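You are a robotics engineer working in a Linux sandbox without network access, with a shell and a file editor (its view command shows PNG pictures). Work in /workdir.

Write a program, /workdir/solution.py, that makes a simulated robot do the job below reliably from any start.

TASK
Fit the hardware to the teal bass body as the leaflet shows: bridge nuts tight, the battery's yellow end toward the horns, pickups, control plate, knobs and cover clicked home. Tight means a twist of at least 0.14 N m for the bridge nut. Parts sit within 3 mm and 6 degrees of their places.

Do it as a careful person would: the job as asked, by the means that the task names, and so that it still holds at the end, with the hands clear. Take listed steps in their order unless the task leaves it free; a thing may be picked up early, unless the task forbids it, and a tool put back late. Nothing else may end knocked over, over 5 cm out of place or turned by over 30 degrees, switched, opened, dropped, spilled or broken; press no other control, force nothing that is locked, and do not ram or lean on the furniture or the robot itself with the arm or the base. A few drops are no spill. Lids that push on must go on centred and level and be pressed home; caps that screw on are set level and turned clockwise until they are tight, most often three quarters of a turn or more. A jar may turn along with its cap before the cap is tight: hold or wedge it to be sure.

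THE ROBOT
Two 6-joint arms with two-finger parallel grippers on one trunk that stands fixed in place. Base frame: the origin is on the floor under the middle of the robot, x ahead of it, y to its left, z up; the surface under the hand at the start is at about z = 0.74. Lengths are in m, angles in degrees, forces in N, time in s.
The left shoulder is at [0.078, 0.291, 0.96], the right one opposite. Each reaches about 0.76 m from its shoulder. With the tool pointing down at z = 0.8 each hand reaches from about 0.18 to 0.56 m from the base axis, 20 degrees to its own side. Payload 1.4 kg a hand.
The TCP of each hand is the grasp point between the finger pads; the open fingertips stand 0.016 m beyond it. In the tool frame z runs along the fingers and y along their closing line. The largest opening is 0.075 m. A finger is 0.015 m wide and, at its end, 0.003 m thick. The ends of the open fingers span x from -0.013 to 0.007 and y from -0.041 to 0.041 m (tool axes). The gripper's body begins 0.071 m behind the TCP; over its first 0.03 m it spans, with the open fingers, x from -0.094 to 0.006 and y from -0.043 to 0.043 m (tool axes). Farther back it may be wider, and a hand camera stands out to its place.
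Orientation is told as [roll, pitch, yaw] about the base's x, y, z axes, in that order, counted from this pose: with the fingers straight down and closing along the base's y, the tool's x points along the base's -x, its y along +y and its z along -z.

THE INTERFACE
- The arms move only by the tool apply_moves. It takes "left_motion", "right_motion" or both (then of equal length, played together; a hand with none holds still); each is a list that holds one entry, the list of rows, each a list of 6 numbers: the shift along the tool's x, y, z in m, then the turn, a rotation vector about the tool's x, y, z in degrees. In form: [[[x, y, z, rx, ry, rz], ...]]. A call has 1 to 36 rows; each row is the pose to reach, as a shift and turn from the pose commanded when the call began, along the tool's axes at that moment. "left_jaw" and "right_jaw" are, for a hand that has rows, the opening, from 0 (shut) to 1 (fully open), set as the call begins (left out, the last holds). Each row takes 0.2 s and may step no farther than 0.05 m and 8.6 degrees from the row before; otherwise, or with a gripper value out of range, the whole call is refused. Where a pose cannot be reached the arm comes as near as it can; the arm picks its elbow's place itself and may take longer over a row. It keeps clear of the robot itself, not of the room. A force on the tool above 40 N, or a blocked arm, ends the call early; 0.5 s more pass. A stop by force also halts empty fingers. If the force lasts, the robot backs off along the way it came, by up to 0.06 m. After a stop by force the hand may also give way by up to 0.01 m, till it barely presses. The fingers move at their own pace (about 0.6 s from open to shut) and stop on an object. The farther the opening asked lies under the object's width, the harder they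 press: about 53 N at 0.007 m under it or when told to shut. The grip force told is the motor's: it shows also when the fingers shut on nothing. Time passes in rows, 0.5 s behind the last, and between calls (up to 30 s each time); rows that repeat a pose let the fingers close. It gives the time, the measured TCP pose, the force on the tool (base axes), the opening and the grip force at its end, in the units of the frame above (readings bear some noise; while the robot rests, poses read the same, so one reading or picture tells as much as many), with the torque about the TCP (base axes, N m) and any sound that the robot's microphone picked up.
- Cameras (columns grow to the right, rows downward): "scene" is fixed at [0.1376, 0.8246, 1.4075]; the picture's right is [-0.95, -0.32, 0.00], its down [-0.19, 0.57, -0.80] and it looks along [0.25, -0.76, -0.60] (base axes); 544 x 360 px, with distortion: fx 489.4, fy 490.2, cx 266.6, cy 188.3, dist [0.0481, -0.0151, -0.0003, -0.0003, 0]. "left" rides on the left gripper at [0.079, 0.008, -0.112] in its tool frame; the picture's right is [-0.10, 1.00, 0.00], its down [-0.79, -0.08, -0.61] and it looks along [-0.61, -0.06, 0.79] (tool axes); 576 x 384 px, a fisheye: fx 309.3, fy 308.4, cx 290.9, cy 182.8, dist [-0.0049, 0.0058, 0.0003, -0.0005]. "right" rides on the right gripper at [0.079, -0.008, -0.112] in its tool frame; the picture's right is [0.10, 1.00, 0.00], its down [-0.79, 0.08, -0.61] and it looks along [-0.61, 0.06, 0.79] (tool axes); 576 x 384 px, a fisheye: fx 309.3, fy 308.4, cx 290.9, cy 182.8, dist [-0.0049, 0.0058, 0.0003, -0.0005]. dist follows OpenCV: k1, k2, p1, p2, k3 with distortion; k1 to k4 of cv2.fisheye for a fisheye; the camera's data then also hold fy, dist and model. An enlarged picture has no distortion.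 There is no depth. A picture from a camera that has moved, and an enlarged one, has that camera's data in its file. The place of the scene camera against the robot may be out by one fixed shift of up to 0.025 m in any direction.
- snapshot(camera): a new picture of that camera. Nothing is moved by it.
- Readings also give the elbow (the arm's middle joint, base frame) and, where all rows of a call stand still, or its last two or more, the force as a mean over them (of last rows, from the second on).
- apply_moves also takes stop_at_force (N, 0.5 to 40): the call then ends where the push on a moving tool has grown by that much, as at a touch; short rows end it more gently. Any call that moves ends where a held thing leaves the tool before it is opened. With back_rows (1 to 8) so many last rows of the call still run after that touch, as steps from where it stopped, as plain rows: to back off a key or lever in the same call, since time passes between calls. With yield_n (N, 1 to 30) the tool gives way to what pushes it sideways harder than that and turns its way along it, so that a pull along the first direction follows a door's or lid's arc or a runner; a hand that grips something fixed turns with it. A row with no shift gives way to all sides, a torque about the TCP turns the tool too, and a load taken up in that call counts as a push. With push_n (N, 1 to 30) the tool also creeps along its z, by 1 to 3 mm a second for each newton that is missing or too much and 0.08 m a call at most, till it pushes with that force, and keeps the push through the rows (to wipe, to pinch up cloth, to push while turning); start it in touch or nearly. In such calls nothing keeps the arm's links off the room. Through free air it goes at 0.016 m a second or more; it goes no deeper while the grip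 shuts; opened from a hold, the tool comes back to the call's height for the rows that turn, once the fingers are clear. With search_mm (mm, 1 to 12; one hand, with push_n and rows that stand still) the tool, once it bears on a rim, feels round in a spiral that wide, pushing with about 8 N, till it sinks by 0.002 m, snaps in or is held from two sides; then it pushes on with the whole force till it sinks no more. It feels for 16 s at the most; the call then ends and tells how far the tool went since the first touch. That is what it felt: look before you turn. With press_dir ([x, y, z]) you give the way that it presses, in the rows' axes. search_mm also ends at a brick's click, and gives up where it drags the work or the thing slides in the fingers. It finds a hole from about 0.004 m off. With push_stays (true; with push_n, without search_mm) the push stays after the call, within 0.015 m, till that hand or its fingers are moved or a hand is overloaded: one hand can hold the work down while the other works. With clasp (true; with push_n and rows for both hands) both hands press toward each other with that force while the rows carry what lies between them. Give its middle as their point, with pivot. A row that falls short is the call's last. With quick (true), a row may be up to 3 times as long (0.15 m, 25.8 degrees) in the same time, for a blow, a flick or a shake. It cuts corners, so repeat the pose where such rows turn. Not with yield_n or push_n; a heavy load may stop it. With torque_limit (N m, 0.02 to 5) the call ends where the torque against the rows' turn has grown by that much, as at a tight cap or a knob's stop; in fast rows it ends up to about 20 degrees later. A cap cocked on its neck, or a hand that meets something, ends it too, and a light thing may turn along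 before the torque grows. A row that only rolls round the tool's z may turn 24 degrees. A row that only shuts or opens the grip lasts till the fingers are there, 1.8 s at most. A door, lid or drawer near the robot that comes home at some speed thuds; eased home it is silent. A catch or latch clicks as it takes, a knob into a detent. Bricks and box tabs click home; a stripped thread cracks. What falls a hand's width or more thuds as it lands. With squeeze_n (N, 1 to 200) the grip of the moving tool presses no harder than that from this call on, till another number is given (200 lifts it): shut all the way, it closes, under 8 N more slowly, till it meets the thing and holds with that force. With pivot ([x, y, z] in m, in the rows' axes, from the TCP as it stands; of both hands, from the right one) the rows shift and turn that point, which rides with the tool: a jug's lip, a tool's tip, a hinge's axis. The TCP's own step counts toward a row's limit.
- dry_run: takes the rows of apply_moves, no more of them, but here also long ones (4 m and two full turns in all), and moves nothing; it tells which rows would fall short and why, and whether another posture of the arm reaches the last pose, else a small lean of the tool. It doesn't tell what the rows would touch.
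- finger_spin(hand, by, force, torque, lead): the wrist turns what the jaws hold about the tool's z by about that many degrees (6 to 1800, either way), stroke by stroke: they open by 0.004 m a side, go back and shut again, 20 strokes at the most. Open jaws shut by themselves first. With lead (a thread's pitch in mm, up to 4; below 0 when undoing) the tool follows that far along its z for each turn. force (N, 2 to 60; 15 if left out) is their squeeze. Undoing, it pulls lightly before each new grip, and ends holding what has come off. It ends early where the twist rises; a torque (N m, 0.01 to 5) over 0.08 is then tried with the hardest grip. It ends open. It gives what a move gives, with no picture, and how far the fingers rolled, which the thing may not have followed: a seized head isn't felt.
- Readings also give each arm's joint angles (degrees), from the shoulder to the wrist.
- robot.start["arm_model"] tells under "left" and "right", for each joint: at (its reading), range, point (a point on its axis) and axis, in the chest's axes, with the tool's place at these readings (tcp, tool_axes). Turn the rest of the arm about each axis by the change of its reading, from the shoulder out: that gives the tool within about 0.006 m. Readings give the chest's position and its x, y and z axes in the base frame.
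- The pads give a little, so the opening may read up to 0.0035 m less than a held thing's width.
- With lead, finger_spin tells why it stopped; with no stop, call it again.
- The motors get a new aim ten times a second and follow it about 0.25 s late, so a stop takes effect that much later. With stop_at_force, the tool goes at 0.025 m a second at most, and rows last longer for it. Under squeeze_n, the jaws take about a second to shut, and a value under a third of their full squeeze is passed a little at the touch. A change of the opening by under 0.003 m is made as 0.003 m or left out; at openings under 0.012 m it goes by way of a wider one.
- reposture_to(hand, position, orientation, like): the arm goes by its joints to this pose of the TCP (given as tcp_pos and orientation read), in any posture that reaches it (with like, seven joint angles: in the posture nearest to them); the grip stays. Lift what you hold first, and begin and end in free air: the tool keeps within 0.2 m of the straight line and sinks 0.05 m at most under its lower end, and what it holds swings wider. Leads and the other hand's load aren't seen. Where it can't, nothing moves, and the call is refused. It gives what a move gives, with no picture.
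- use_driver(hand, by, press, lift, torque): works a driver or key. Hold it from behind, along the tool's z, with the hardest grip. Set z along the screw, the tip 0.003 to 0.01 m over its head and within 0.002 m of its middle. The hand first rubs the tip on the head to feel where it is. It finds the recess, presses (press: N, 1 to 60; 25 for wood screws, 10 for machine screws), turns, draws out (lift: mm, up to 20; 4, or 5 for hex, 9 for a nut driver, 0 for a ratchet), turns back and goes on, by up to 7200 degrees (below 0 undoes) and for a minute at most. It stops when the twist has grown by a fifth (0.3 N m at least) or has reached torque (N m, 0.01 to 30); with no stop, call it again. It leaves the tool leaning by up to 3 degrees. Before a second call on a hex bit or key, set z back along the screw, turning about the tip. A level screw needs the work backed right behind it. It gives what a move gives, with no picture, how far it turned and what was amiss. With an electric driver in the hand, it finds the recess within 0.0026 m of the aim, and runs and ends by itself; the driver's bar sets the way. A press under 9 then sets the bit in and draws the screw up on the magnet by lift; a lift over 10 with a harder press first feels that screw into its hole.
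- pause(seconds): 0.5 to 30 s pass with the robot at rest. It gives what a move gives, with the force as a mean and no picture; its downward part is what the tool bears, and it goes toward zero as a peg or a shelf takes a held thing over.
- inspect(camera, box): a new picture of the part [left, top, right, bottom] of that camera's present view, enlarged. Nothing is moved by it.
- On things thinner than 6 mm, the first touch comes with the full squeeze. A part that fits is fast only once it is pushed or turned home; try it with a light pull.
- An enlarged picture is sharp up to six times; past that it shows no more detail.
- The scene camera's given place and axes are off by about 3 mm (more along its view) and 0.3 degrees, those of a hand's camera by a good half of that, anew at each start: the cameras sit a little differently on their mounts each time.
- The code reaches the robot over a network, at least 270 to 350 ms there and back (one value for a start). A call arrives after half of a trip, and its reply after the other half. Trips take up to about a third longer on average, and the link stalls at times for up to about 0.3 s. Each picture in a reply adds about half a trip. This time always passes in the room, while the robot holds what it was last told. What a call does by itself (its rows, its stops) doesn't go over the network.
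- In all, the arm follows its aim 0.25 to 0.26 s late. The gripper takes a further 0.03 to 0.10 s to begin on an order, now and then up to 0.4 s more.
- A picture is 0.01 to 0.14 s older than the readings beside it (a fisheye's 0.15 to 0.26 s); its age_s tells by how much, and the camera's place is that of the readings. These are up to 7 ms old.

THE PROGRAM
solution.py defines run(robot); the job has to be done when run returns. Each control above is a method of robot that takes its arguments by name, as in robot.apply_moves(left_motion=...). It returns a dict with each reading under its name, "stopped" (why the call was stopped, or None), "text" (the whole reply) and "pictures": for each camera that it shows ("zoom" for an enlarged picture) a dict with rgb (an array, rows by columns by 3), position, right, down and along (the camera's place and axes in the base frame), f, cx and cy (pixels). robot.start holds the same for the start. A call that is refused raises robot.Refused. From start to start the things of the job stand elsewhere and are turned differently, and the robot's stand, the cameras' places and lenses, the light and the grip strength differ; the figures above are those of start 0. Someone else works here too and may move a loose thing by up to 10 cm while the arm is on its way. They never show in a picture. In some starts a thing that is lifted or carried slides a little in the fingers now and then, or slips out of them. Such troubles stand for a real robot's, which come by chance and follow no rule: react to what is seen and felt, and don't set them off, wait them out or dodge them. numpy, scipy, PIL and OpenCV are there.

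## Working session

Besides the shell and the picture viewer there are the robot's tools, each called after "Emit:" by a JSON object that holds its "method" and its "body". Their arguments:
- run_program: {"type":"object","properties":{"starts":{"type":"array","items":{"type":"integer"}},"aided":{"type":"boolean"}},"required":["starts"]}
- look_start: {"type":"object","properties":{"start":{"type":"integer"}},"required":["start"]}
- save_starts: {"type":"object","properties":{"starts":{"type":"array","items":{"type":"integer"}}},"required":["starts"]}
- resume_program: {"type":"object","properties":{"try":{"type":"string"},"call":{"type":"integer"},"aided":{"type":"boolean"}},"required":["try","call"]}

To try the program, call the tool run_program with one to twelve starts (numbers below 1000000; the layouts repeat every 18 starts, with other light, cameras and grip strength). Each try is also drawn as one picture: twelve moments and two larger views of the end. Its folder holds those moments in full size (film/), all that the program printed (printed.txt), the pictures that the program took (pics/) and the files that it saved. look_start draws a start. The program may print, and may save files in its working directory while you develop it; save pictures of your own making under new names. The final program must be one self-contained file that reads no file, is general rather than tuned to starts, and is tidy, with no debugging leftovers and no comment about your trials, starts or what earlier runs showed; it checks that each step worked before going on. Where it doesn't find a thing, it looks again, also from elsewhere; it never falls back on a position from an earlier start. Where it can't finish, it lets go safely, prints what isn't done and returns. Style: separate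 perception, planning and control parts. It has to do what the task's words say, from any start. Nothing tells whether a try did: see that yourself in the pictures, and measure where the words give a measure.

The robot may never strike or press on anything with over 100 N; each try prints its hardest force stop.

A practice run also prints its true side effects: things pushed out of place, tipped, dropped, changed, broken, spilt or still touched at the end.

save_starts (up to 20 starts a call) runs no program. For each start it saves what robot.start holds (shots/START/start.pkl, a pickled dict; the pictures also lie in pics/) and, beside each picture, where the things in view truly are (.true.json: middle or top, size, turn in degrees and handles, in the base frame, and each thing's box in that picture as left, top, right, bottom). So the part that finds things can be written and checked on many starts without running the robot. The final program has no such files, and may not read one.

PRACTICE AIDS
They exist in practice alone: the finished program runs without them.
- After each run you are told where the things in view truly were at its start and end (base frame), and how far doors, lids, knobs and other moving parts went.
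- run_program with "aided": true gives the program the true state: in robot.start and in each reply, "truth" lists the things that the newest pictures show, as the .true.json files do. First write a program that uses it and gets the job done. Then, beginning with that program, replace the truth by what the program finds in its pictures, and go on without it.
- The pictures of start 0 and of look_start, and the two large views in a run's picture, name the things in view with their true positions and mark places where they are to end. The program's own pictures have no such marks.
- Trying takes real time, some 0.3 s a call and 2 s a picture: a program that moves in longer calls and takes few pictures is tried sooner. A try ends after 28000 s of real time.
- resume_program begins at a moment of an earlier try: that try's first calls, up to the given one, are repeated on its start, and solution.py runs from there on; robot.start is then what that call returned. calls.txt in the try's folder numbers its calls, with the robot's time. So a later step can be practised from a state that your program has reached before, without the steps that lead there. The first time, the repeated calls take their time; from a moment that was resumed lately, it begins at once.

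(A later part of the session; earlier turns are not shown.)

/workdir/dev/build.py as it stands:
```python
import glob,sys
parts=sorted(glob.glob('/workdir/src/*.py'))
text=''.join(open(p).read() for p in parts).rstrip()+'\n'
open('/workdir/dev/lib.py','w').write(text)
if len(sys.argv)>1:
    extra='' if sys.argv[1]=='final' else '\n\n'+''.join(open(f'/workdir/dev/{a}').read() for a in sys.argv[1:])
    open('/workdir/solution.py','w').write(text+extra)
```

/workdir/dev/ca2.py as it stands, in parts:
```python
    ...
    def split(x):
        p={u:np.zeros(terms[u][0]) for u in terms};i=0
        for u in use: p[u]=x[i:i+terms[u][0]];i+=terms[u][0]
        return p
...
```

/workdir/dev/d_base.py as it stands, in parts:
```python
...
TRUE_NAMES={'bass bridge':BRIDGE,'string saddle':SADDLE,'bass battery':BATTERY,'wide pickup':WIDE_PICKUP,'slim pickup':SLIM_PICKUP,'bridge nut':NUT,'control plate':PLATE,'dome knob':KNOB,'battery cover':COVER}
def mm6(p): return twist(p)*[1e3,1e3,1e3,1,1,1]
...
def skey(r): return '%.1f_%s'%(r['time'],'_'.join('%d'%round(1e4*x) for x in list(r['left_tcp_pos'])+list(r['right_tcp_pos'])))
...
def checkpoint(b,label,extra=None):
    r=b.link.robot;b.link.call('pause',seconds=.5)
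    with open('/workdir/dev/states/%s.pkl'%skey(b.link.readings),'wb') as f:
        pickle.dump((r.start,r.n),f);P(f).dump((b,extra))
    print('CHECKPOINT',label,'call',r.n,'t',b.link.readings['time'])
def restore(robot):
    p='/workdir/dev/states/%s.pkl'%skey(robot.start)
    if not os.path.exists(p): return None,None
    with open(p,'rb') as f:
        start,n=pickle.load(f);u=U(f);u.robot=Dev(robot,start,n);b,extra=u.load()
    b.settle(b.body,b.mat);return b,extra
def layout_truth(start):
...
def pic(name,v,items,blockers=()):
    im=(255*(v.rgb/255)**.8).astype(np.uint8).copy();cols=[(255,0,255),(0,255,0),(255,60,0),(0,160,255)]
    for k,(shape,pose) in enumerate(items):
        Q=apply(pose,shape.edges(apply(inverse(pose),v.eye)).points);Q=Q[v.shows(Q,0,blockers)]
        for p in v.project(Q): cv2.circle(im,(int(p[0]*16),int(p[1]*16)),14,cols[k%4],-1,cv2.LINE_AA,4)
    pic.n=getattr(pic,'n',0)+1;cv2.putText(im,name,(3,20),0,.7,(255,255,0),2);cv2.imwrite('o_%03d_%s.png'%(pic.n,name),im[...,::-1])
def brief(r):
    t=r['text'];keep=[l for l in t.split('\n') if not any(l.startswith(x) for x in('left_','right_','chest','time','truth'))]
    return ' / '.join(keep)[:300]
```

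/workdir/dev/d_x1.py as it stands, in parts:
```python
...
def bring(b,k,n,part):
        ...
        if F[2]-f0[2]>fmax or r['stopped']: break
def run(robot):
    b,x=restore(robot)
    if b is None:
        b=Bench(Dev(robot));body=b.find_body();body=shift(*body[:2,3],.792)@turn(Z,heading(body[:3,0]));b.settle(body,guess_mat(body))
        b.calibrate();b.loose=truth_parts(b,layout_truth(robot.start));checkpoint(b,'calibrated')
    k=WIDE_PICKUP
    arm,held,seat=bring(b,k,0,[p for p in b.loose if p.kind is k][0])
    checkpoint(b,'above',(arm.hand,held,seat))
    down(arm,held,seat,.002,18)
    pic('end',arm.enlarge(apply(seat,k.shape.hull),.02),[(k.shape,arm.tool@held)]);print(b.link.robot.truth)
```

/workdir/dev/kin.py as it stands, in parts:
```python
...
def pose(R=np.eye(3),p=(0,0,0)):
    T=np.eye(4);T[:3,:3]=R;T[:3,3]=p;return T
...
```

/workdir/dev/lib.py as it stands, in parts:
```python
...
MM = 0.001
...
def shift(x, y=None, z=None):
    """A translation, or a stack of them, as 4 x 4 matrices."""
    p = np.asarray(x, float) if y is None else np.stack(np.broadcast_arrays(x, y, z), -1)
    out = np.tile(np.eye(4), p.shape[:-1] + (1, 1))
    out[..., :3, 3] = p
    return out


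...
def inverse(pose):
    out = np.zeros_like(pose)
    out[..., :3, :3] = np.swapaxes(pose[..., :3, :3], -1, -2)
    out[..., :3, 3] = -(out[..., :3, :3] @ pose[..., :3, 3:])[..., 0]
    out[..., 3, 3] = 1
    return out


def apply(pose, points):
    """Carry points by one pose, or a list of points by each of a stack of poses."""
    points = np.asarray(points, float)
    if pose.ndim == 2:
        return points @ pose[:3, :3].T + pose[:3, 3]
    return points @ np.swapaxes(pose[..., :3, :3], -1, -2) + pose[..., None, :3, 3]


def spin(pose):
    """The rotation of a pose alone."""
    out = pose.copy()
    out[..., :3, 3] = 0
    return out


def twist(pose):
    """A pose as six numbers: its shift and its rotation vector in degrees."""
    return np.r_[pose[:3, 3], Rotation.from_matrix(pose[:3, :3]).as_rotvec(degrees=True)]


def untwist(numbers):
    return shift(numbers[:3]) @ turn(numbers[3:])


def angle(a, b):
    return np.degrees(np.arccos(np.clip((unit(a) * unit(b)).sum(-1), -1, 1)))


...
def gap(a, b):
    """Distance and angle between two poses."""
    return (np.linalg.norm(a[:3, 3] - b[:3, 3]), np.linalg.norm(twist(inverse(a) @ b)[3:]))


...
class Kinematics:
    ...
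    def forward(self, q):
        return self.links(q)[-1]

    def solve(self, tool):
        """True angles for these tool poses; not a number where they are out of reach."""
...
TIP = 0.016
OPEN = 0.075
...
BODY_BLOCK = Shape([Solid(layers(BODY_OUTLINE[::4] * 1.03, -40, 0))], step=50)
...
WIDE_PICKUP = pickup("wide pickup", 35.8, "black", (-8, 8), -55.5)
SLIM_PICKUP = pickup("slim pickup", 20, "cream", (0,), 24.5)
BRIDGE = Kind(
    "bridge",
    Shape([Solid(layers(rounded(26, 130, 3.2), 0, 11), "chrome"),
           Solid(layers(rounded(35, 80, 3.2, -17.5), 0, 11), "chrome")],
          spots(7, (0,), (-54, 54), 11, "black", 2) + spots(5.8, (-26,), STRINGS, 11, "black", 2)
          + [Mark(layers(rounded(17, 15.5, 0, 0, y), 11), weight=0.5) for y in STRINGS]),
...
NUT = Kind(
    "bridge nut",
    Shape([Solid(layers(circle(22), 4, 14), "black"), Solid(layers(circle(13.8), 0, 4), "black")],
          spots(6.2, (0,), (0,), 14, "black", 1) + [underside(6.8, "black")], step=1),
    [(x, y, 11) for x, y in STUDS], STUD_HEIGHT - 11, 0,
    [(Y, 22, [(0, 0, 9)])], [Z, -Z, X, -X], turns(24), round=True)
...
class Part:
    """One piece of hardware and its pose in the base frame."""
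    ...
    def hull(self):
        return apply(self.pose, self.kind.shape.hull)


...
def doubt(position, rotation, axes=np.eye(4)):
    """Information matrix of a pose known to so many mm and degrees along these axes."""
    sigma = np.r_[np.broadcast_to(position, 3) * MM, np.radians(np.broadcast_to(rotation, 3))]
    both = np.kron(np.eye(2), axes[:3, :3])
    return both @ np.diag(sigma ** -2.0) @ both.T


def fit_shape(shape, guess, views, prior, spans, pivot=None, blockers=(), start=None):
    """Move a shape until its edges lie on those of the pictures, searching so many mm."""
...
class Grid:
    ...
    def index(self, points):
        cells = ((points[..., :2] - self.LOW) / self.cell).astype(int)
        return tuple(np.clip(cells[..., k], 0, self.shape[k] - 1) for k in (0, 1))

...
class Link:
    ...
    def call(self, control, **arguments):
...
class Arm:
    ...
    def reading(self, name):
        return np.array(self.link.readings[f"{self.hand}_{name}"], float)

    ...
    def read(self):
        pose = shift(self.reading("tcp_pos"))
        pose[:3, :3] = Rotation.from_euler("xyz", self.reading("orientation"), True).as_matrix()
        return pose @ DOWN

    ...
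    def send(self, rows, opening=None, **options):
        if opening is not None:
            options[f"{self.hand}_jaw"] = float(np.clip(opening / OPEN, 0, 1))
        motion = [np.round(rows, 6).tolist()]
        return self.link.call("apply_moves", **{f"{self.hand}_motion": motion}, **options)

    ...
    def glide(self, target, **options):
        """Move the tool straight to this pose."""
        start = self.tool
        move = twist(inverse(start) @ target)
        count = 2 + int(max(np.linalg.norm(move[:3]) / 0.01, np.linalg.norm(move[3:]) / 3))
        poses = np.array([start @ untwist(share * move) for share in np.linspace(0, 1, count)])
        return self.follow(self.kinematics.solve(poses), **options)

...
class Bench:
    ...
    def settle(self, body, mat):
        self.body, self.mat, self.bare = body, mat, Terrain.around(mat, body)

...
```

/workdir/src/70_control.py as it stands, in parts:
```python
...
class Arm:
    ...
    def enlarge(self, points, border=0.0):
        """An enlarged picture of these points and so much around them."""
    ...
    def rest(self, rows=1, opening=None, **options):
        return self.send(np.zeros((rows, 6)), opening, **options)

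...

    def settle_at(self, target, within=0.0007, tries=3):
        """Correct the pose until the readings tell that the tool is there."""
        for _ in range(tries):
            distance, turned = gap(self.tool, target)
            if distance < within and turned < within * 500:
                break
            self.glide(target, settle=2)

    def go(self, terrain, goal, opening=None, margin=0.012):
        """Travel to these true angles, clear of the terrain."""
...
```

View /tmp/a.png

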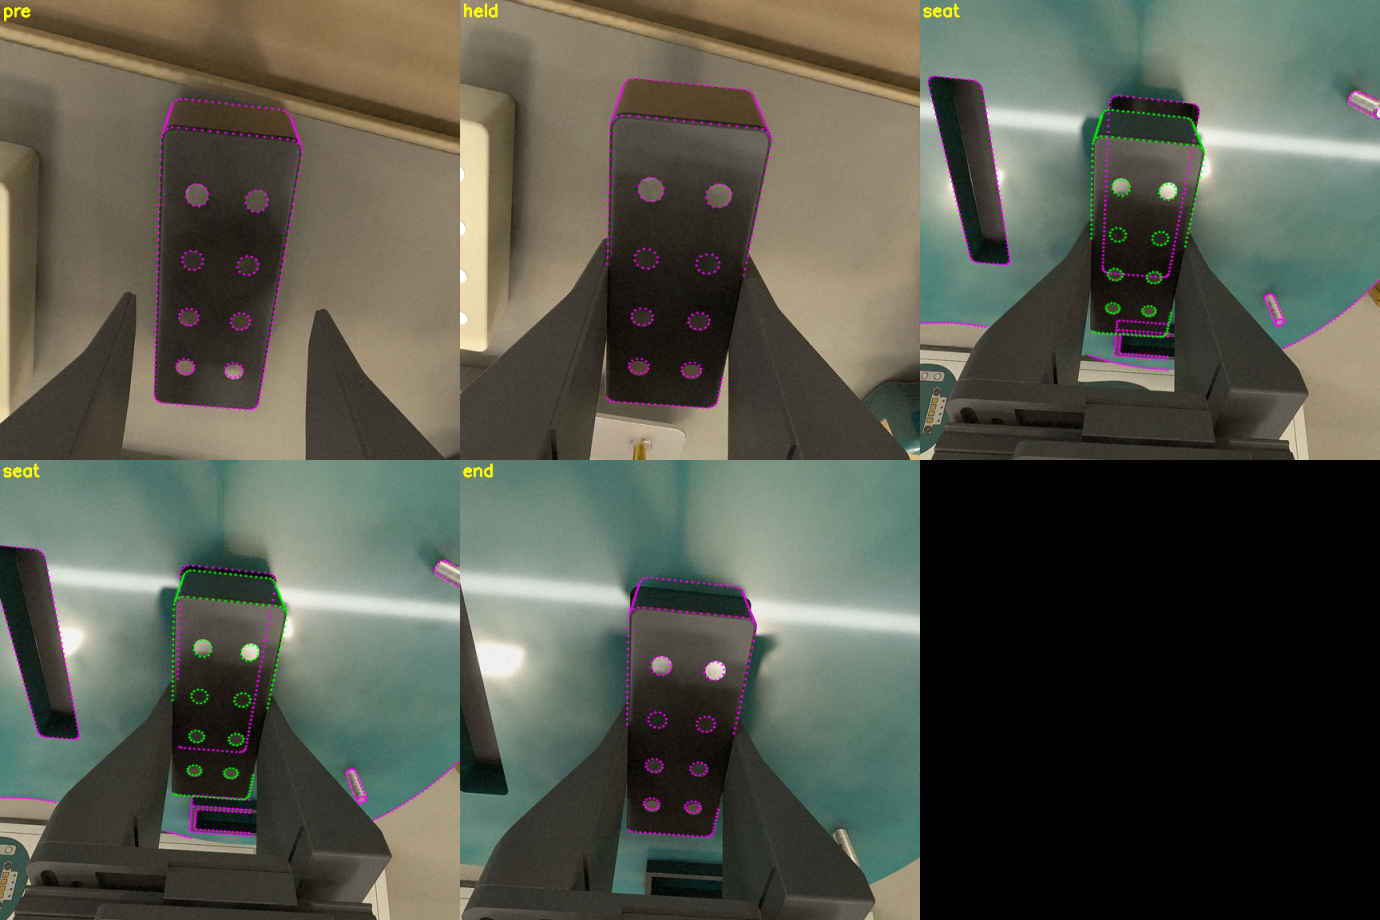

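```bash
cd /workdir && python3 - <<'E'
s=open('dev/d_x1.py').read()
open('dev/d_xlib.py','w').write(s[:s.index('def run(')])
E
cat > dev/d_x2.py <<'E'
def run(robot):
    b,(hand,held,seat)=restore(robot);arm=b.arms[hand];K=arm.kinematics.ideal
    arm.glide(shift(0,0,.04)@arm.tool,settle=3)
    q0=K.solve(arm.read);cmd=arm.read;log=[]
    def to(dq,n=3):
        nonlocal cmd
        new=K.forward(q0+dq);arm.send([twist(inverse(cmd)@new)]*n);cmd=new
        return K.solve(arm.read)-q0
    print('ramp all joints')
    for d in [.1,.2,.3,.4,.5,.6,.7,.8,.7,.6,.5,.4,.3,.2,.1,0,-.1,-.2,-.3,0]:
        print('%.1f'%d,to(np.full(6,d)),arm.reading('force'))
    for i in range(3):
        b.link.call('pause',seconds=1.);print('pause',K.solve(arm.read)-q0)
    print('steps')
    for d in [1,0,-1,0,3,0,-3,0]:
        print('%.1f'%d,to(np.full(6,d),3)-d)
    print('dither')
    rng=np.random.default_rng(1)
    for amp in ([1,-.8,.6,-.45,.3,-.2,.1,0,0],[.6,.6,-.5,-.5,.4,.4,-.3,-.3,.2,.2,-.1,-.1,0,0]):
      for i in range(4):
        d=rng.normal(0,.6,6);new=K.forward(q0+d)
        arm.send([twist(inverse(cmd)@K.forward(q0+d+a)) for a in amp]);cmd=new
        print(K.solve(arm.read)-q0-d,mm6(inverse(cmd)@arm.read)[:3])
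      print()
    print(b.link.readings['text'])
E
python3 dev/build.py d_base.py d_xlib.py d_x2.py; sed -n 60,70p runs/010_start14/calls.txt | cut -c1-150
```

```text
60 144.8 s apply_moves
61 146.2 s apply_moves
62 146.7 s inspect
63 148.4 s apply_moves
64 149.8 s apply_moves
65 151.2 s apply_moves
66 152.6 s apply_moves
67 153.9 s pause
68 155.4 s apply_moves
69 156.8 s apply_moves
70 158.2 s apply_moves
```

Emit:
{"method": "resume_program", "body": {"try": "010_start14", "call": 67}}

```text
start 14: the program crashed; ended at 154 s after 0 calls; force stops 0; side effects: bb wide is still touched; picture: runs/011_start14/film.png
truly, at the start (base frame, m): bass body middle [0.357, -0.069, 0.782], turned -90.0 degrees; bass bridge middle [0.294, 0.203, 0.757], turned -90.0 degrees; string saddle middle [0.181, 0.147, 0.748], turned 51.0 degrees; string saddle middle [0.427, 0.267, 0.762], turned 22.0 degrees; string saddle middle [0.436, 0.298, 0.762], turned 158.0 degrees; string saddle middle [0.425, 0.156, 0.762], turned -67.0 degrees; bass battery middle [0.516, -0.353, 0.765], turned 4.0 degrees; wide pickup middle [0.249, -0.345, 0.768], turned -83.0 degrees; slim pickup middle [0.275, -0.415, 0.768], turned -90.0 degrees; bridge nut middle [0.265, 0.283, 0.759], turned -23.0 degrees; bridge nut middle [0.35, 0.288, 0.759], turned 73.0 degrees; control plate middle [0.372, -0.376, 0.77], turned -90.0 degrees; dome knob middle [0.579, -0.328, 0.761], turned 11.0 degrees; dome knob middle [0.57, -0.44, 0.761], turned -174.0 degrees; dome knob middle [0.446, -0.373, 0.761], turned 140.0 degrees; battery cover middle [0.47, -0.464, 0.757], turned -46.0 degrees
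truly, at the end (base frame, m): bass body middle [0.357, -0.069, 0.782], turned -90.0 degrees; bass bridge middle [0.294, 0.203, 0.757], turned -90.0 degrees; string saddle middle [0.181, 0.147, 0.748], turned 51.0 degrees; string saddle middle [0.427, 0.267, 0.762], turned 22.0 degrees; string saddle middle [0.436, 0.298, 0.762], turned 158.0 degrees; string saddle middle [0.425, 0.156, 0.762], turned -67.0 degrees; bass battery middle [0.516, -0.353, 0.765], turned 4.0 degrees; wide pickup middle [0.36, -0.015, 0.811], turned -90.0 degrees; slim pickup middle [0.275, -0.415, 0.768], turned -90.0 degrees; bridge nut middle [0.265, 0.283, 0.759], turned -23.0 degrees; bridge nut middle [0.35, 0.288, 0.759], turned 73.0 degrees; control plate middle [0.372, -0.376, 0.77], turned -90.0 degrees; dome knob middle [0.579, -0.328, 0.761], turned 11.0 degrees; dome knob middle [0.57, -0.44, 0.761], turned -174.0 degrees; dome knob middle [0.446, -0.373, 0.761], turned 140.0 degrees; battery cover middle [0.47, -0.464, 0.757], turned -46.0 degrees
Traceback (most recent call last):
  File "solution.py", line 1675, in run
    b,(hand,held,seat)=restore(robot);arm=b.arms[hand];K=arm.kinematics.ideal
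      ^^^^^^^^^^^^^^^^
TypeError: cannot unpack non-iterable NoneType object
```

```bash
cd /workdir && ls dev/states; python3 - <<'E'
s=open('dev/d_base.py').read()
s=s.replace('''    p='/workdir/dev/states/%s.pkl'%skey(robot.start)
    if not os.path.exists(p): return None,None
''','''    key=np.array(skey(robot.start).split('_'),float)
    if key[0]<1: return None,None
    fs=sorted(glob.glob('/workdir/dev/states/*.pkl'),key=os.path.getmtime)[::-1]
    d=[np.abs(np.array(os.path.basename(f)[:-4].split('_'),float)-key).sum() for f in fs];p=fs[int(np.argmin(d))];print('restore',skey(robot.start),p,min(d))
''').replace("    b.settle(b.body,b.mat);return","    b.link.readings=robot.start;b.settle(b.body,b.mat);return")
open('dev/d_base.py','w').write(s)
E
python3 dev/build.py d_base.py d_xlib.py d_x2.py
```

```text
120.3_1680_4344_9753_3477_-1882_9654.pkl
153.9_1681_4345_9755_3583_-112_8292.pkl
```

Emit:
{"method": "resume_program", "body": {"try": "010_start14", "call": 67}}

```text
start 14: the program crashed; ended at 196 s after 29 calls; force stops 0; side effects: bb wide is still touched; picture: runs/012_start14/film.png
truly, at the start (base frame, m): bass body middle [0.357, -0.069, 0.782], turned -90.0 degrees; bass bridge middle [0.294, 0.203, 0.757], turned -90.0 degrees; string saddle middle [0.181, 0.147, 0.748], turned 51.0 degrees; string saddle middle [0.427, 0.267, 0.762], turned 22.0 degrees; string saddle middle [0.436, 0.298, 0.762], turned 158.0 degrees; string saddle middle [0.425, 0.156, 0.762], turned -67.0 degrees; bass battery middle [0.516, -0.353, 0.765], turned 4.0 degrees; wide pickup middle [0.249, -0.345, 0.768], turned -83.0 degrees; slim pickup middle [0.275, -0.415, 0.768], turned -90.0 degrees; bridge nut middle [0.265, 0.283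, 0.759], turned -23.0 degrees; bridge nut middle [0.35, 0.288, 0.759], turned 73.0 degrees; control plate middle [0.372, -0.376, 0.77], turned -90.0 degrees; dome knob middle [0.579, -0.328, 0.761], turned 11.0 degrees; dome knob middle [0.57, -0.44, 0.761], turned -174.0 degrees; dome knob middle [0.446, -0.373, 0.761], turned 140.0 degrees; battery cover middle [0.47, -0.464, 0.757], turned -46.0 degrees
truly, at the end (base frame, m): bass body middle [0.357, -0.069, 0.782], turned -90.0 degrees; bass bridge middle [0.294, 0.203, 0.757], turned -90.0 degrees; string saddle middle [0.181, 0.147, 0.748], turned 51.0 degrees; string saddle middle [0.427, 0.267, 0.762], turned 22.0 degrees; string saddle middle [0.436, 0.298, 0.762], turned 158.0 degrees; string saddle middle [0.425, 0.156, 0.762], turned -67.0 degrees; bass battery middle [0.516, -0.353, 0.765], turned 4.0 degrees; wide pickup middle [0.364, -0.015, 0.857], turned -90.0 degrees; slim pickup middle [0.275, -0.415, 0.768], turned -90.0 degrees; bridge nut middle [0.265, 0.283, 0.759], turned -23.0 degrees; bridge nut middle [0.35, 0.288, 0.759], turned 73.0 degrees; control plate middle [0.372, -0.376, 0.77], turned -90.0 degrees; dome knob middle [0.579, -0.328, 0.761], turned 11.0 degrees; dome knob middle [0.57, -0.44, 0.761], turned -174.0 degrees; dome knob middle [0.446, -0.373, 0.761], turned 140.0 degrees; battery cover middle [0.47, -0.464, 0.757], turned -46.0 degrees
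_1681_4345_9755_3583_-112_8292.pkl 10.0
ramp all joints
0.1 [ 0.04 -0.3   0.43 -0.12  0.    0.04] [ 2.3  1.8 -1.7]
0.2 [ 0.13 -0.38  0.08  0.51  0.08  0.03] [-1.3 -1.7 -1.8]
0.3 [ 0.13 -0.36  0.63  0.29  0.01  0.03] [ 2.2  1.2 -1.1]
0.4 [ 0.2  -0.36  0.35  0.72  0.02  0.1 ] [ 1.2 -0.2 -0.6]
0.5 [ 0.26 -0.35  0.92  0.42  0.02  0.07] [ 1.2  0.6 -0.7]
0.6 [ 0.52 -0.28  0.82  0.59  0.45  0.22] [ 1.7  0.4 -1. ]
0.7 [ 0.55 -0.3   0.87  0.55  0.45  0.25] [-0.4 -1.1 -1.2]
0.8 [ 0.71 -0.03  0.7   0.95  0.53  0.31] [-2.2 -2.  -0.9]
0.7 [ 0.45 -0.03  0.81  0.76  0.46  0.35] [-7.5 -4.7 -0.8]
0.6 [0.52 0.01 0.49 0.9  0.46 0.33] [-1.3 -1.8 -1.2]
0.5 [ 0.47 -0.14  0.3   0.67  0.45  0.27] [ 4.9  4.  -0.1]
0.4 [ 0.52 -0.1   0.04  0.91  0.45  0.32] [-2.3 -1.  -1.9]
0.3 [ 0.42 -0.25  0.48  0.32  0.44  0.22] [ 2.3  2.2 -0.8]
0.2 [ 0.34 -0.27 -0.    0.55  0.43  0.24] [-1.7 -0.5 -2.4]
0.1 [ 0.28 -0.29  0.01  0.41  0.43  0.28] [ 1.5  0.5 -1.3]
0.0 [ 0.26 -0.32 -0.3   0.54  0.36  0.25] [-0.8 -0.6 -2.6]
-0.1 [ 0.11 -0.4  -0.22  0.27  0.06  0.1 ] [ 1.7  1.7 -0.9]
-0.2 [ 0.08 -0.36 -0.38  0.39  0.06  0.08] [-0.6 -1.6 -2.2]
-0.3 [-0.11 -0.63  0.03 -0.24 -0.16 -0.01] [ 1.   1.2 -2.2]
0.0 [ 0.13 -0.61  0.01 -0.03 -0.09 -0.07] [ 1.6  0.9 -1.1]
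pause [ 0.13 -0.61  0.01 -0.03 -0.09 -0.07]
pause [ 0.13 -0.61  0.01 -0.03 -0.09 -0.07]
pause [ 0.12 -0.63  0.03 -0.04 -0.09 -0.08]
steps
1.0 [-0.14 -0.96 -0.12  0.13 -0.46 -0.44]
0.0 [ 0.37 -0.34  0.57  0.2   0.15  0.17]
-1.0 [ 0.35 -0.45  0.55  0.02  0.39  0.42]
0.0 [-0.19 -1.08 -0.22  0.11 -0.25 -0.3 ]
Traceback (most recent call last):
  File "solution.py", line 1691, in run
    print('%.1f'%d,to(np.full(6,d),3)-d)
                   ~~^^^^^^^^^^^^^^^^
  File "solution.py", line 1682, in to
    new=K.forward(q0+dq);arm.send([twist(inverse(cmd)@new)]*n);cmd=new
                         ~~~~~~~~^^^^^^^^^^^^^^^^^^^^^^^^^^^^^
  File "solution.py", line 1407, in send
    return self.link.call("apply_moves", **{f"{self.hand}_motion": motion}, **options)
           ~~~~~~~~~~~~~~^^^^^^^^^^^^^^^^^^^^^^^^^^^^^^^^^^^^^^^^^^^^^^^^^^^^^^^^^^^^^
  File "solution.py", line 1328, in call
    raise Trouble(f"{control} was refused: {refusal}") from None
<run_path>.Trouble: apply_moves was refused: row 1 steps farther than a row can; nothing moved
```

```bash
cd /workdir && cat $(ls -d runs/* | tail -1)/printed.txt | cut -c1-220
```

```text
restore 153.9_1681_4346_9753_3585_-114_8289 /workdir/dev/states/153.9_1681_4345_9755_3583_-112_8292.pkl 10.0
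ramp all joints
0.1 [ 0.04 -0.3   0.43 -0.12  0.    0.04] [ 2.3  1.8 -1.7]
0.2 [ 0.13 -0.38  0.08  0.51  0.08  0.03] [-1.3 -1.7 -1.8]
0.3 [ 0.13 -0.36  0.63  0.29  0.01  0.03] [ 2.2  1.2 -1.1]
0.4 [ 0.2  -0.36  0.35  0.72  0.02  0.1 ] [ 1.2 -0.2 -0.6]
0.5 [ 0.26 -0.35  0.92  0.42  0.02  0.07] [ 1.2  0.6 -0.7]
0.6 [ 0.52 -0.28  0.82  0.59  0.45  0.22] [ 1.7  0.4 -1. ]
0.7 [ 0.55 -0.3   0.87  0.55  0.45  0.25] [-0.4 -1.1 -1.2]
0.8 [ 0.71 -0.03  0.7   0.95  0.53  0.31] [-2.2 -2.  -0.9]
0.7 [ 0.45 -0.03  0.81  0.76  0.46  0.35] [-7.5 -4.7 -0.8]
0.6 [0.52 0.01 0.49 0.9  0.46 0.33] [-1.3 -1.8 -1.2]
0.5 [ 0.47 -0.14  0.3   0.67  0.45  0.27] [ 4.9  4.  -0.1]
0.4 [ 0.52 -0.1   0.04  0.91  0.45  0.32] [-2.3 -1.  -1.9]
0.3 [ 0.42 -0.25  0.48  0.32  0.44  0.22] [ 2.3  2.2 -0.8]
0.2 [ 0.34 -0.27 -0.    0.55  0.43  0.24] [-1.7 -0.5 -2.4]
0.1 [ 0.28 -0.29  0.01  0.41  0.43  0.28] [ 1.5  0.5 -1.3]
0.0 [ 0.26 -0.32 -0.3   0.54  0.36  0.25] [-0.8 -0.6 -2.6]
-0.1 [ 0.11 -0.4  -0.22  0.27  0.06  0.1 ] [ 1.7  1.7 -0.9]
-0.2 [ 0.08 -0.36 -0.38  0.39  0.06  0.08] [-0.6 -1.6 -2.2]
-0.3 [-0.11 -0.63  0.03 -0.24 -0.16 -0.01] [ 1.   1.2 -2.2]
0.0 [ 0.13 -0.61  0.01 -0.03 -0.09 -0.07] [ 1.6  0.9 -1.1]
pause [ 0.13 -0.61  0.01 -0.03 -0.09 -0.07]
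pause [ 0.13 -0.61  0.01 -0.03 -0.09 -0.07]
pause [ 0.12 -0.63  0.03 -0.04 -0.09 -0.08]
steps
1.0 [-0.14 -0.96 -0.12  0.13 -0.46 -0.44]
0.0 [ 0.37 -0.34  0.57  0.2   0.15  0.17]
-1.0 [ 0.35 -0.45  0.55  0.02  0.39  0.42]
0.0 [-0.19 -1.08 -0.22  0.11 -0.25 -0.3 ]
Traceback (most recent call last):
  File "solution.py", line 1691, in run
    print('%.1f'%d,to(np.full(6,d),3)-d)
                   ~~^^^^^^^^^^^^^^^^
  File "solution.py", line 1682, in to
    new=K.forward(q0+dq);arm.send([twist(inverse(cmd)@new)]*n);cmd=new
                         ~~~~~~~~^^^^^^^^^^^^^^^^^^^^^^^^^^^^^
  File "solution.py", line 1407, in send
    return self.link.call("apply_moves", **{f"{self.hand}_motion": motion}, **options)
           ~~~~~~~~~~~~~~^^^^^^^^^^^^^^^^^^^^^^^^^^^^^^^^^^^^^^^^^^^^^^^^^^^^^^^^^^^^^
  File "solution.py", line 1328, in call
    raise Trouble(f"{control} was refused: {refusal}") from None
<run_path>.Trouble: apply_moves was refused: row 1 steps farther than a row can; nothing moved
```

```bash
cd /workdir && cat > dev/d_x2.py <<'E'
def run(robot):
    b,(hand,held,seat)=restore(robot);arm=b.arms[hand];K=arm.kinematics.ideal
    arm.glide(shift(0,0,.04)@arm.tool,settle=3)
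    A0=arm.read;rng=np.random.default_rng(1)
    def rows(poses): o=inverse(arm.read);return [twist(o@p) for p in poses]
    def err(t): return ((arm.read-t)[:3,3]*1e3)
    for name in ['plain1','plain3','plain6','gain.6','dither','wiggle']:
        E=[]
        for i in range(4):
            t=shift(rng.normal(0,.004,3))@A0;e=[]
            for j in range(6):
                if name.startswith('plain') or j==0: arm.send(rows([t]*int(name[5:] if name.startswith('plain') else 3)))
                elif name=='gain.6': arm.send(.6*np.array(rows([t]*3)))
                elif name=='dither':
                    q=K.solve(t);arm.send(rows([K.forward(q+a*np.array([1,1,-1,1,1,1])) for a in [.6,-.5,.4,-.3,.2,-.1,0,0]]))
                else: arm.send(rows([shift(a*np.cos(2.1*n),a*np.sin(2.1*n),0)@t for n,a in enumerate(np.r_[np.linspace(.004,0,9),0])]))
                e.append(err(t))
            E.append(e)
        E=np.array(E);print(name,'lateral',np.linalg.norm(E[:,:,:2],axis=2).round(1).tolist(),'z rms',np.sqrt((E[:,:,2]**2).mean(0)))
    print(b.link.readings['text'])
E
python3 dev/build.py d_base.py d_xlib.py d_x2.py
```

```text
(no output)
```

Emit:
{"method": "resume_program", "body": {"try": "010_start14", "call": 67}}

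```text
start 14: the program ran to its end; ended at 415 s after 145 calls; force stops 0; side effects: bb wide is still touched; picture: runs/013_start14/film.png
truly, at the start (base frame, m): bass body middle [0.357, -0.069, 0.782], turned -90.0 degrees; bass bridge middle [0.294, 0.203, 0.757], turned -90.0 degrees; string saddle middle [0.181, 0.147, 0.748], turned 51.0 degrees; string saddle middle [0.427, 0.267, 0.762], turned 22.0 degrees; string saddle middle [0.436, 0.298, 0.762], turned 158.0 degrees; string saddle middle [0.425, 0.156, 0.762], turned -67.0 degrees; bass battery middle [0.516, -0.353, 0.765], turned 4.0 degrees; wide pickup middle [0.249, -0.345, 0.768], turned -83.0 degrees; slim pickup middle [0.275, -0.415, 0.768], turned -90.0 degrees; bridge nut middle [0.265, 0.283, 0.759], turned -23.0 degrees; bridge nut middle [0.35, 0.288, 0.759], turned 73.0 degrees; control plate middle [0.372, -0.376, 0.77], turned -90.0 degrees; dome knob middle [0.579, -0.328, 0.761], turned 11.0 degrees; dome knob middle [0.57, -0.44, 0.761], turned -174.0 degrees; dome knob middle [0.446, -0.373, 0.761], turned 140.0 degrees; battery cover middle [0.47, -0.464, 0.757], turned -46.0 degrees
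truly, at the end (base frame, m): bass body middle [0.357, -0.069, 0.782], turned -90.0 degrees; bass bridge middle [0.294, 0.203, 0.757], turned -90.0 degrees; string saddle middle [0.181, 0.147, 0.748], turned 51.0 degrees; string saddle middle [0.427, 0.267, 0.762], turned 22.0 degrees; string saddle middle [0.436, 0.298, 0.762], turned 158.0 degrees; string saddle middle [0.425, 0.156, 0.762], turned -67.0 degrees; bass battery middle [0.516, -0.353, 0.765], turned 4.0 degrees; wide pickup middle [0.36, -0.012, 0.846], turned -91.0 degrees; slim pickup middle [0.275, -0.415, 0.768], turned -90.0 degrees; bridge nut middle [0.265, 0.283, 0.759], turned -23.0 degrees; bridge nut middle [0.35, 0.288, 0.759], turned 73.0 degrees; control plate middle [0.372, -0.376, 0.77], turned -90.0 degrees; dome knob middle [0.579, -0.328, 0.761], turned 11.0 degrees; dome knob middle [0.57, -0.44, 0.761], turned -174.0 degrees; dome knob middle [0.446, -0.373, 0.761], turned 140.0 degrees; battery cover middle [0.47, -0.464, 0.757], turned -46.0 degrees
restore 153.9_1681_4346_9753_3585_-114_8289 /workdir/dev/states/153.9_1681_4345_9755_3583_-112_8292.pkl 10.0
plain1 lateral [[1.2, 2.0, 0.3, 0.7, 1.6, 0.6], [0.9, 1.2, 1.9, 1.3, 0.2, 1.3], [1.8, 0.9, 0.4, 0.6, 1.6, 0.9], [2.4, 0.9, 1.7, 0.7, 1.9, 0.6]] z rms [3.44 1.35 1.45 0.41 1.67 2.07]
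plain3 lateral [[2.5, 0.9, 1.1, 0.8, 1.3, 0.5], [1.1, 0.4, 0.6, 0.1, 0.1, 0.1], [1.7, 0.6, 0.4, 0.7, 0.7, 0.5], [1.1, 1.0, 1.0, 0.2, 0.3, 0.2]] z rms [2.64 1.18 0.6  0.69 1.17 0.68]
plain6 lateral [[2.8, 0.6, 0.5, 0.5, 1.5, 0.6], [0.5, 0.5, 0.2, 2.1, 0.9, 0.7], [0.9, 0.7, 0.4, 0.5, 0.4, 1.3], [3.1, 1.7, 0.8, 0.3, 1.1, 0.3]] z rms [3.29 0.66 0.36 1.85 1.69 1.3 ]
gain.6 lateral [[0.5, 0.7, 0.3, 0.3, 0.5, 0.8], [0.8, 1.0, 1.3, 1.3, 1.0, 0.8], [1.0, 0.7, 0.9, 0.7, 0.8, 0.9], [1.6, 0.7, 0.7, 0.2, 0.2, 0.2]] z rms [2.99 1.45 1.04 0.9  0.83 0.68]
dither lateral [[0.5, 0.9, 0.4, 0.8, 1.8, 1.3], [1.9, 1.9, 0.3, 0.2, 0.7, 0.8], [0.8, 0.5, 1.2, 0.9, 0.5, 0.6], [0.8, 1.0, 1.2, 0.2, 0.2, 1.1]] z rms [1.74 1.74 1.7  1.08 1.45 1.27]
wiggle lateral [[2.1, 0.7, 1.8, 0.6, 2.0, 1.3], [2.0, 1.5, 1.9, 2.5, 2.4, 0.6], [1.4, 0.8, 1.5, 0.7, 0.7, 0.5], [1.3, 0.9, 0.6, 1.1, 0.4, 1.2]] z rms [2.27 2.39 1.41 1.56 1.73 1.14]
time: 414.4
left_tcp_pos: [0.168, 0.4344, 0.9754]
left_orientation: [0.8, 2.5, 51.7]
left_force: [0.8, 0.8, -0.1]
left_ft_torque: [0.03, 0.01, -0.03]
left_width: 0.0749
left_grasp_force: 0.1
left_joint angles: [-50.7, -9.9, 0.0, 115.1, 77.3, 90.8, 1.0]
left_elbow: [0.0441, 0.28, 1.2199]
right_tcp_pos: [0.3585, -0.008, 0.8641]
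right_orientation: [0.7, -0.2, -4.2]
right_force: [0.9, 0.0, -1.6]
right_ft_torque: [0.02, 0.02, -0.02]
right_width: 0.0356
right_grasp_force: 53.5
right_joint angles: [40.0, 42.4, 0.0, 72.8, 64.1, 89.6, 44.2]
right_elbow: [0.2121, -0.1731, 1.1549]
right joints allow a turn about the tool's z of: [70.0, -170.0]
chest position: [-0.0001, 0.0, 0.96]
chest axes: [[1.0, 0.0, 0.0], [0.0, 1.0, 0.0], [0.0, 0.0, 1.0]]
```

```bash
cd /workdir && cat $(ls -d runs/* | tail -1)/printed.txt | cut -c1-260 | head -8
```

```text
restore 153.9_1681_4346_9753_3585_-114_8289 /workdir/dev/states/153.9_1681_4345_9755_3583_-112_8292.pkl 10.0
plain1 lateral [[1.2, 2.0, 0.3, 0.7, 1.6, 0.6], [0.9, 1.2, 1.9, 1.3, 0.2, 1.3], [1.8, 0.9, 0.4, 0.6, 1.6, 0.9], [2.4, 0.9, 1.7, 0.7, 1.9, 0.6]] z rms [3.44 1.35 1.45 0.41 1.67 2.07]
plain3 lateral [[2.5, 0.9, 1.1, 0.8, 1.3, 0.5], [1.1, 0.4, 0.6, 0.1, 0.1, 0.1], [1.7, 0.6, 0.4, 0.7, 0.7, 0.5], [1.1, 1.0, 1.0, 0.2, 0.3, 0.2]] z rms [2.64 1.18 0.6  0.69 1.17 0.68]
plain6 lateral [[2.8, 0.6, 0.5, 0.5, 1.5, 0.6], [0.5, 0.5, 0.2, 2.1, 0.9, 0.7], [0.9, 0.7, 0.4, 0.5, 0.4, 1.3], [3.1, 1.7, 0.8, 0.3, 1.1, 0.3]] z rms [3.29 0.66 0.36 1.85 1.69 1.3 ]
gain.6 lateral [[0.5, 0.7, 0.3, 0.3, 0.5, 0.8], [0.8, 1.0, 1.3, 1.3, 1.0, 0.8], [1.0, 0.7, 0.9, 0.7, 0.8, 0.9], [1.6, 0.7, 0.7, 0.2, 0.2, 0.2]] z rms [2.99 1.45 1.04 0.9  0.83 0.68]
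dither lateral [[0.5, 0.9, 0.4, 0.8, 1.8, 1.3], [1.9, 1.9, 0.3, 0.2, 0.7, 0.8], [0.8, 0.5, 1.2, 0.9, 0.5, 0.6], [0.8, 1.0, 1.2, 0.2, 0.2, 1.1]] z rms [1.74 1.74 1.7  1.08 1.45 1.27]
wiggle lateral [[2.1, 0.7, 1.8, 0.6, 2.0, 1.3], [2.0, 1.5, 1.9, 2.5, 2.4, 0.6], [1.4, 0.8, 1.5, 0.7, 0.7, 0.5], [1.3, 0.9, 0.6, 1.1, 0.4, 1.2]] z rms [2.27 2.39 1.41 1.56 1.73 1.14]
time: 414.4
```

```bash
cd /workdir && python3 - <<'E'
s=open('dev/d_base.py').read()
s=s.replace("if not any(l.startswith(x) for x in('left_','right_','chest','time','truth'))","if not any(l.startswith(x) for x in('left','right','chest','time','truth'))")
open('dev/d_base.py','w').write(s)
s=open('src/70_control.py').read()
a=s.index('    def settle_at');b=s.index('    def go(')
s=s[:a]+'''    def settle_at(self, target, within=0.0007, tries=5):
        """Correct the pose until the readings tell that the tool is there."""
        for count in range(tries):
            tool = self.tool
            miss = (target - tool)[:3, 3] * [1, 1, 0.5]
            if np.linalg.norm(miss) < within and gap(tool, target)[1] < 0.8:
                break
            share = 1.0 if count == 0 else 0.75
            self.glide(tool @ untwist(share * twist(inverse(tool) @ target)), stride=0.015, settle=2)

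    def push(self, force, rows=6, **options):
        """Creep straight down until the tool presses with that force."""
        return self.rest(rows, push_n=force, press_dir=(-self.tool[2, :3]).round(4).tolist(),
                         **options)

'''+s[b:]
open('src/70_control.py','w').write(s)
E
cat >> dev/d_xlib.py <<'E'
def say(tag,arm,r,seat,held):
    print('  ',tag,mm6(inverse(seat)@arm.tool@held),arm.reading('force'),'t',r['time'],r['stopped'] or '',brief(r))
def tru(b,k):
    b.link.call('snapshot',camera='scene')
    print('   truth',[{a:x for a,x in t.items() if a not in('name','size','box')} for t in b.link.robot.truth or [] if TRUE_NAMES.get(t['name']) is k and t['centre'][2]>.78])
def tip_press(b,arm,k,seat,forces,top):
    arm.glide(shift(0,0,.025)@arm.tool,stride=.015);arm.rest(4,0)
    tool=spin(arm.tool);p=apply(seat,[0,0,top*MM]);tool=shift(p+.006*Z)@tool@shift(0,0,-TIP)
    arm.settle_at(tool,.001,3)
    for f in forces:
        r=arm.push(f,8);say('tip %d'%f,arm,r,seat,shift(0,0,TIP)@inverse(spin(tool))@spin(seat)@shift(0,0,-top*MM))
    arm.glide(shift(0,0,.04)@arm.tool,stride=.015);arm.rest(3,OPEN)
def insert(b,arm,k,held,seat,forces=(15,30),tips=(15,30)):
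    r=arm.push(5,10);say('push 5',arm,r,seat,held)
    if (arm.tool@held-seat)[2,3]>(k.entry-2.5)*MM:
        r=arm.push(8,6,search_mm=3);say('search',arm,r,seat,held)
    for f in forces:
        r=arm.push(f,8);say('push %d'%f,arm,r,seat,held)
    pic('in',arm.enlarge(apply(seat,k.shape.hull),.02),[(k.shape,arm.tool@held)]);tru(b,k)
    r=arm.rest(3,arm.opening+.006);arm.load=None;say('open',arm,r,seat,held)
    if tips: tip_press(b,arm,k,seat,tips,k.shape.hull[:,2].max()/MM)
    else: arm.glide(shift(0,0,.03)@arm.tool,stride=.015);arm.rest(3,OPEN)
    v=arm.enlarge(apply(seat,k.shape.hull),.025)
    f=fit_shape(k.shape,seat,[v],doubt((1,1,4),1),(4,3,2,1.5,1,.7,.5),blockers=[(BODY_BLOCK,b.body,0)]);print('   after',mm6(inverse(seat)@f.pose),round(f.support,2))
    pic('after',v,[(k.shape,f.pose)],[(BODY_BLOCK,b.body,0)]);tru(b,k)
    b.fitted.append(Part(k,f.pose))
def easiest(b,k): return min([p for p in b.loose if p.kind is k],key=lambda p:angle(p.pose[:3,2],Z))
E
cat > dev/d_x2.py <<'E'
def run(robot):
    b,(hand,held,seat)=restore(robot);arm=b.arms[hand]
    insert(b,arm,WIDE_PICKUP,held,seat,(),(10,15,20,30));checkpoint(b,'wide')
    k=SLIM_PICKUP;k.let_go=0
    arm,held,seat=bring(b,k,0,easiest(b,k));insert(b,arm,k,held,seat,(10,15,20,30),(30,));checkpoint(b,'slim')
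    k=BRIDGE
    arm,held,seat=bring(b,k,0,easiest(b,k));insert(b,arm,k,held,seat,(15,),());checkpoint(b,'bridge')
    k=NUT
    arm,held,seat=bring(b,k,0,easiest(b,k));checkpoint(b,'nut above',(arm.hand,held,seat))
E
python3 dev/build.py d_base.py d_xlib.py d_x2.py
```

```text
(no output)
```

Emit:
{"method": "resume_program", "body": {"try": "010_start14", "call": 67, "aided": true}}

```text
start 14: the program crashed; ended at 247 s after 59 calls; force stops 0; side effects: none; picture: runs/014_start14/film.png
truly, at the start (base frame, m): bass body middle [0.357, -0.069, 0.782], turned -90.0 degrees; bass bridge middle [0.294, 0.203, 0.757], turned -90.0 degrees; string saddle middle [0.181, 0.147, 0.748], turned 51.0 degrees; string saddle middle [0.427, 0.267, 0.762], turned 22.0 degrees; string saddle middle [0.436, 0.298, 0.762], turned 158.0 degrees; string saddle middle [0.425, 0.156, 0.762], turned -67.0 degrees; bass battery middle [0.516, -0.353, 0.765], turned 4.0 degrees; wide pickup middle [0.249, -0.345, 0.768], turned -83.0 degrees; slim pickup middle [0.275, -0.415, 0.768], turned -90.0 degrees; bridge nut middle [0.265, 0.283, 0.759], turned -23.0 degrees; bridge nut middle [0.35, 0.288, 0.759], turned 73.0 degrees; control plate middle [0.372, -0.376, 0.77], turned -90.0 degrees; dome knob middle [0.579, -0.328, 0.761], turned 11.0 degrees; dome knob middle [0.57, -0.44, 0.761], turned -174.0 degrees; dome knob middle [0.446, -0.373, 0.761], turned 140.0 degrees; battery cover middle [0.47, -0.464, 0.757], turned -46.0 degrees
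truly, at the end (base frame, m): bass body middle [0.358, -0.071, 0.782], turned -91.0 degrees; bass bridge middle [0.294, 0.203, 0.757], turned -90.0 degrees; string saddle middle [0.181, 0.147, 0.748], turned 51.0 degrees; string saddle middle [0.427, 0.267, 0.762], turned 22.0 degrees; string saddle middle [0.436, 0.298, 0.762], turned 158.0 degrees; string saddle middle [0.425, 0.156, 0.762], turned -67.0 degrees; bass battery middle [0.516, -0.353, 0.765], turned 4.0 degrees; wide pickup middle [0.361, -0.018, 0.788], turned -90.0 degrees; slim pickup middle [0.36, -0.098, 0.789], turned -91.0 degrees; bridge nut middle [0.265, 0.283, 0.759], turned -23.0 degrees; bridge nut middle [0.35, 0.288, 0.759], turned 73.0 degrees; control plate middle [0.372, -0.376, 0.77], turned -90.0 degrees; dome knob middle [0.579, -0.328, 0.761], turned 11.0 degrees; dome knob middle [0.57, -0.44, 0.761], turned -174.0 degrees; dome knob middle [0.446, -0.373, 0.761], turned 140.0 degrees; battery cover middle [0.47, -0.464, 0.757], turned -46.0 degrees
70.5  heard: snap
   tip 20 [ 3.49 -2.42 -0.67 -0.66 -0.96  0.12] [ 1.4 -0.1 19. ] t 172.9  
   tip 30 [ 4.11 -2.4  -2.11 -0.29 -1.49  0.01] [ 0.6 -3.4 27.8] t 175.3  
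   after [-2.08 -1.88 -1.34  0.76 -0.92 -0.31] 0.76
   truth [{'centre': [0.361, -0.015, 0.788], 'yaw': -90.0, 'tilt': 0, 'foot_top_z': [0.772, 0.804]}]
CHECKPOINT wide call 84 t 181.1
== slim pickup right 0.02 cost 2.40 tilts 0.0 0.0 plan 0.4 s
 refit [ 1.2   2.65  0.81 -0.11 -0.14 -0.01] 0.79
 at [-0.13  0.62 -0.57 -0.08 -0.13  0.18]
 width 0.0192 53.1
 inhand [ 0.28 -0.42 -1.16 -0.04 -0.56 -0.02] 0.72 sd [0.1  0.06 0.17 0.22 0.16 0.11]
 look held [-0.94 -0.53  0.44 -0.02  0.43  0.02] 0.73 seat [-2.04 -0.28  0.17 -0.15  0.08 -0.1 ] 0.86 0.49
 off [-0.65  0.56 -2.23 -0.09  0.11 -0.12]
 look held [0.43 0.54 0.29 0.08 0.13 0.07] 0.78 seat [-1.57 -0.62  0.35 -0.17 -0.02 -0.08] 0.84 0.31
 off [-0.63  1.41 -2.71  0.06  0.29 -0.21]
 off [ 0.02 -1.22  0.25 -0.16  0.   -0.11]
   push 5 [ 0.35 -1.01  0.73 -0.37 -0.08 -0.1 ] [0.5 0.1 3.7] t 218.8  
   push 10 [ 1.22 -0.52 -0.28 -0.37 -0.08 -0.  ] [-3.9 -3.6 11.1] t 221.2  
   push 15 [ 0.42 -0.71 -1.87 -0.37 -0.08 -0.1 ] [-0.9 -0.4 16. ] t 223.6  heard: snap
   push 20 [ 0.77 -0.72 -2.38 -0.37 -0.18 -0.1 ] [-1.2 -1.  18.4] t 226.1  
   push 30 [ 1.11 -0.59 -3.37 -0.17 -0.1  -0.01] [-3.8 -3.9 28.1] t 228.5  
   truth [{'centre': [0.36, -0.098, 0.788], 'yaw': -91.0, 'tilt': 0, 'foot_top_z': [0.772, 0.804]}]
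   open [ 3.42 -0.71 -3.24  0.1  -0.72  0.09] [-2.1 -1.1 27.4] t 231.1  
   tip 30 [  1.21  -0.99 -12.47  -0.63  -0.36  -0.09] [ 0.6 -0.1 21.6] t 241.2  
   after [ 0.16 -0.76  0.52 -0.02  0.47 -0.1 ] 0.83
   truth [{'centre': [0.36, -0.098, 0.789], 'yaw': -91.0, 'tilt': 0, 'foot_top_z': [0.773, 0.805]}]
CHECKPOINT slim call 126 t 246.9
Traceback (most recent call last):
  File "solution.py", line 1716, in run
    arm,held,seat=bring(b,k,0,easiest(b,k));insert(b,arm,k,held,seat,(15,),());checkpoint(b,'bridge')
                  ~~~~~^^^^^^^^^^^^^^^^^^^^
  File "solution.py", line 1666, in bring
    print('==',k.name,c.hand,c.width,'cost %.2f'%c.cost,'tilts',angle(c.pick[:3,2],-Z).round(),angle(c.place[:3,2],-Z).round(),'plan %.1f s'%(time.time()-t0))
                      ^^^^^^
AttributeError: 'NoneType' object has no attribute 'hand'
```

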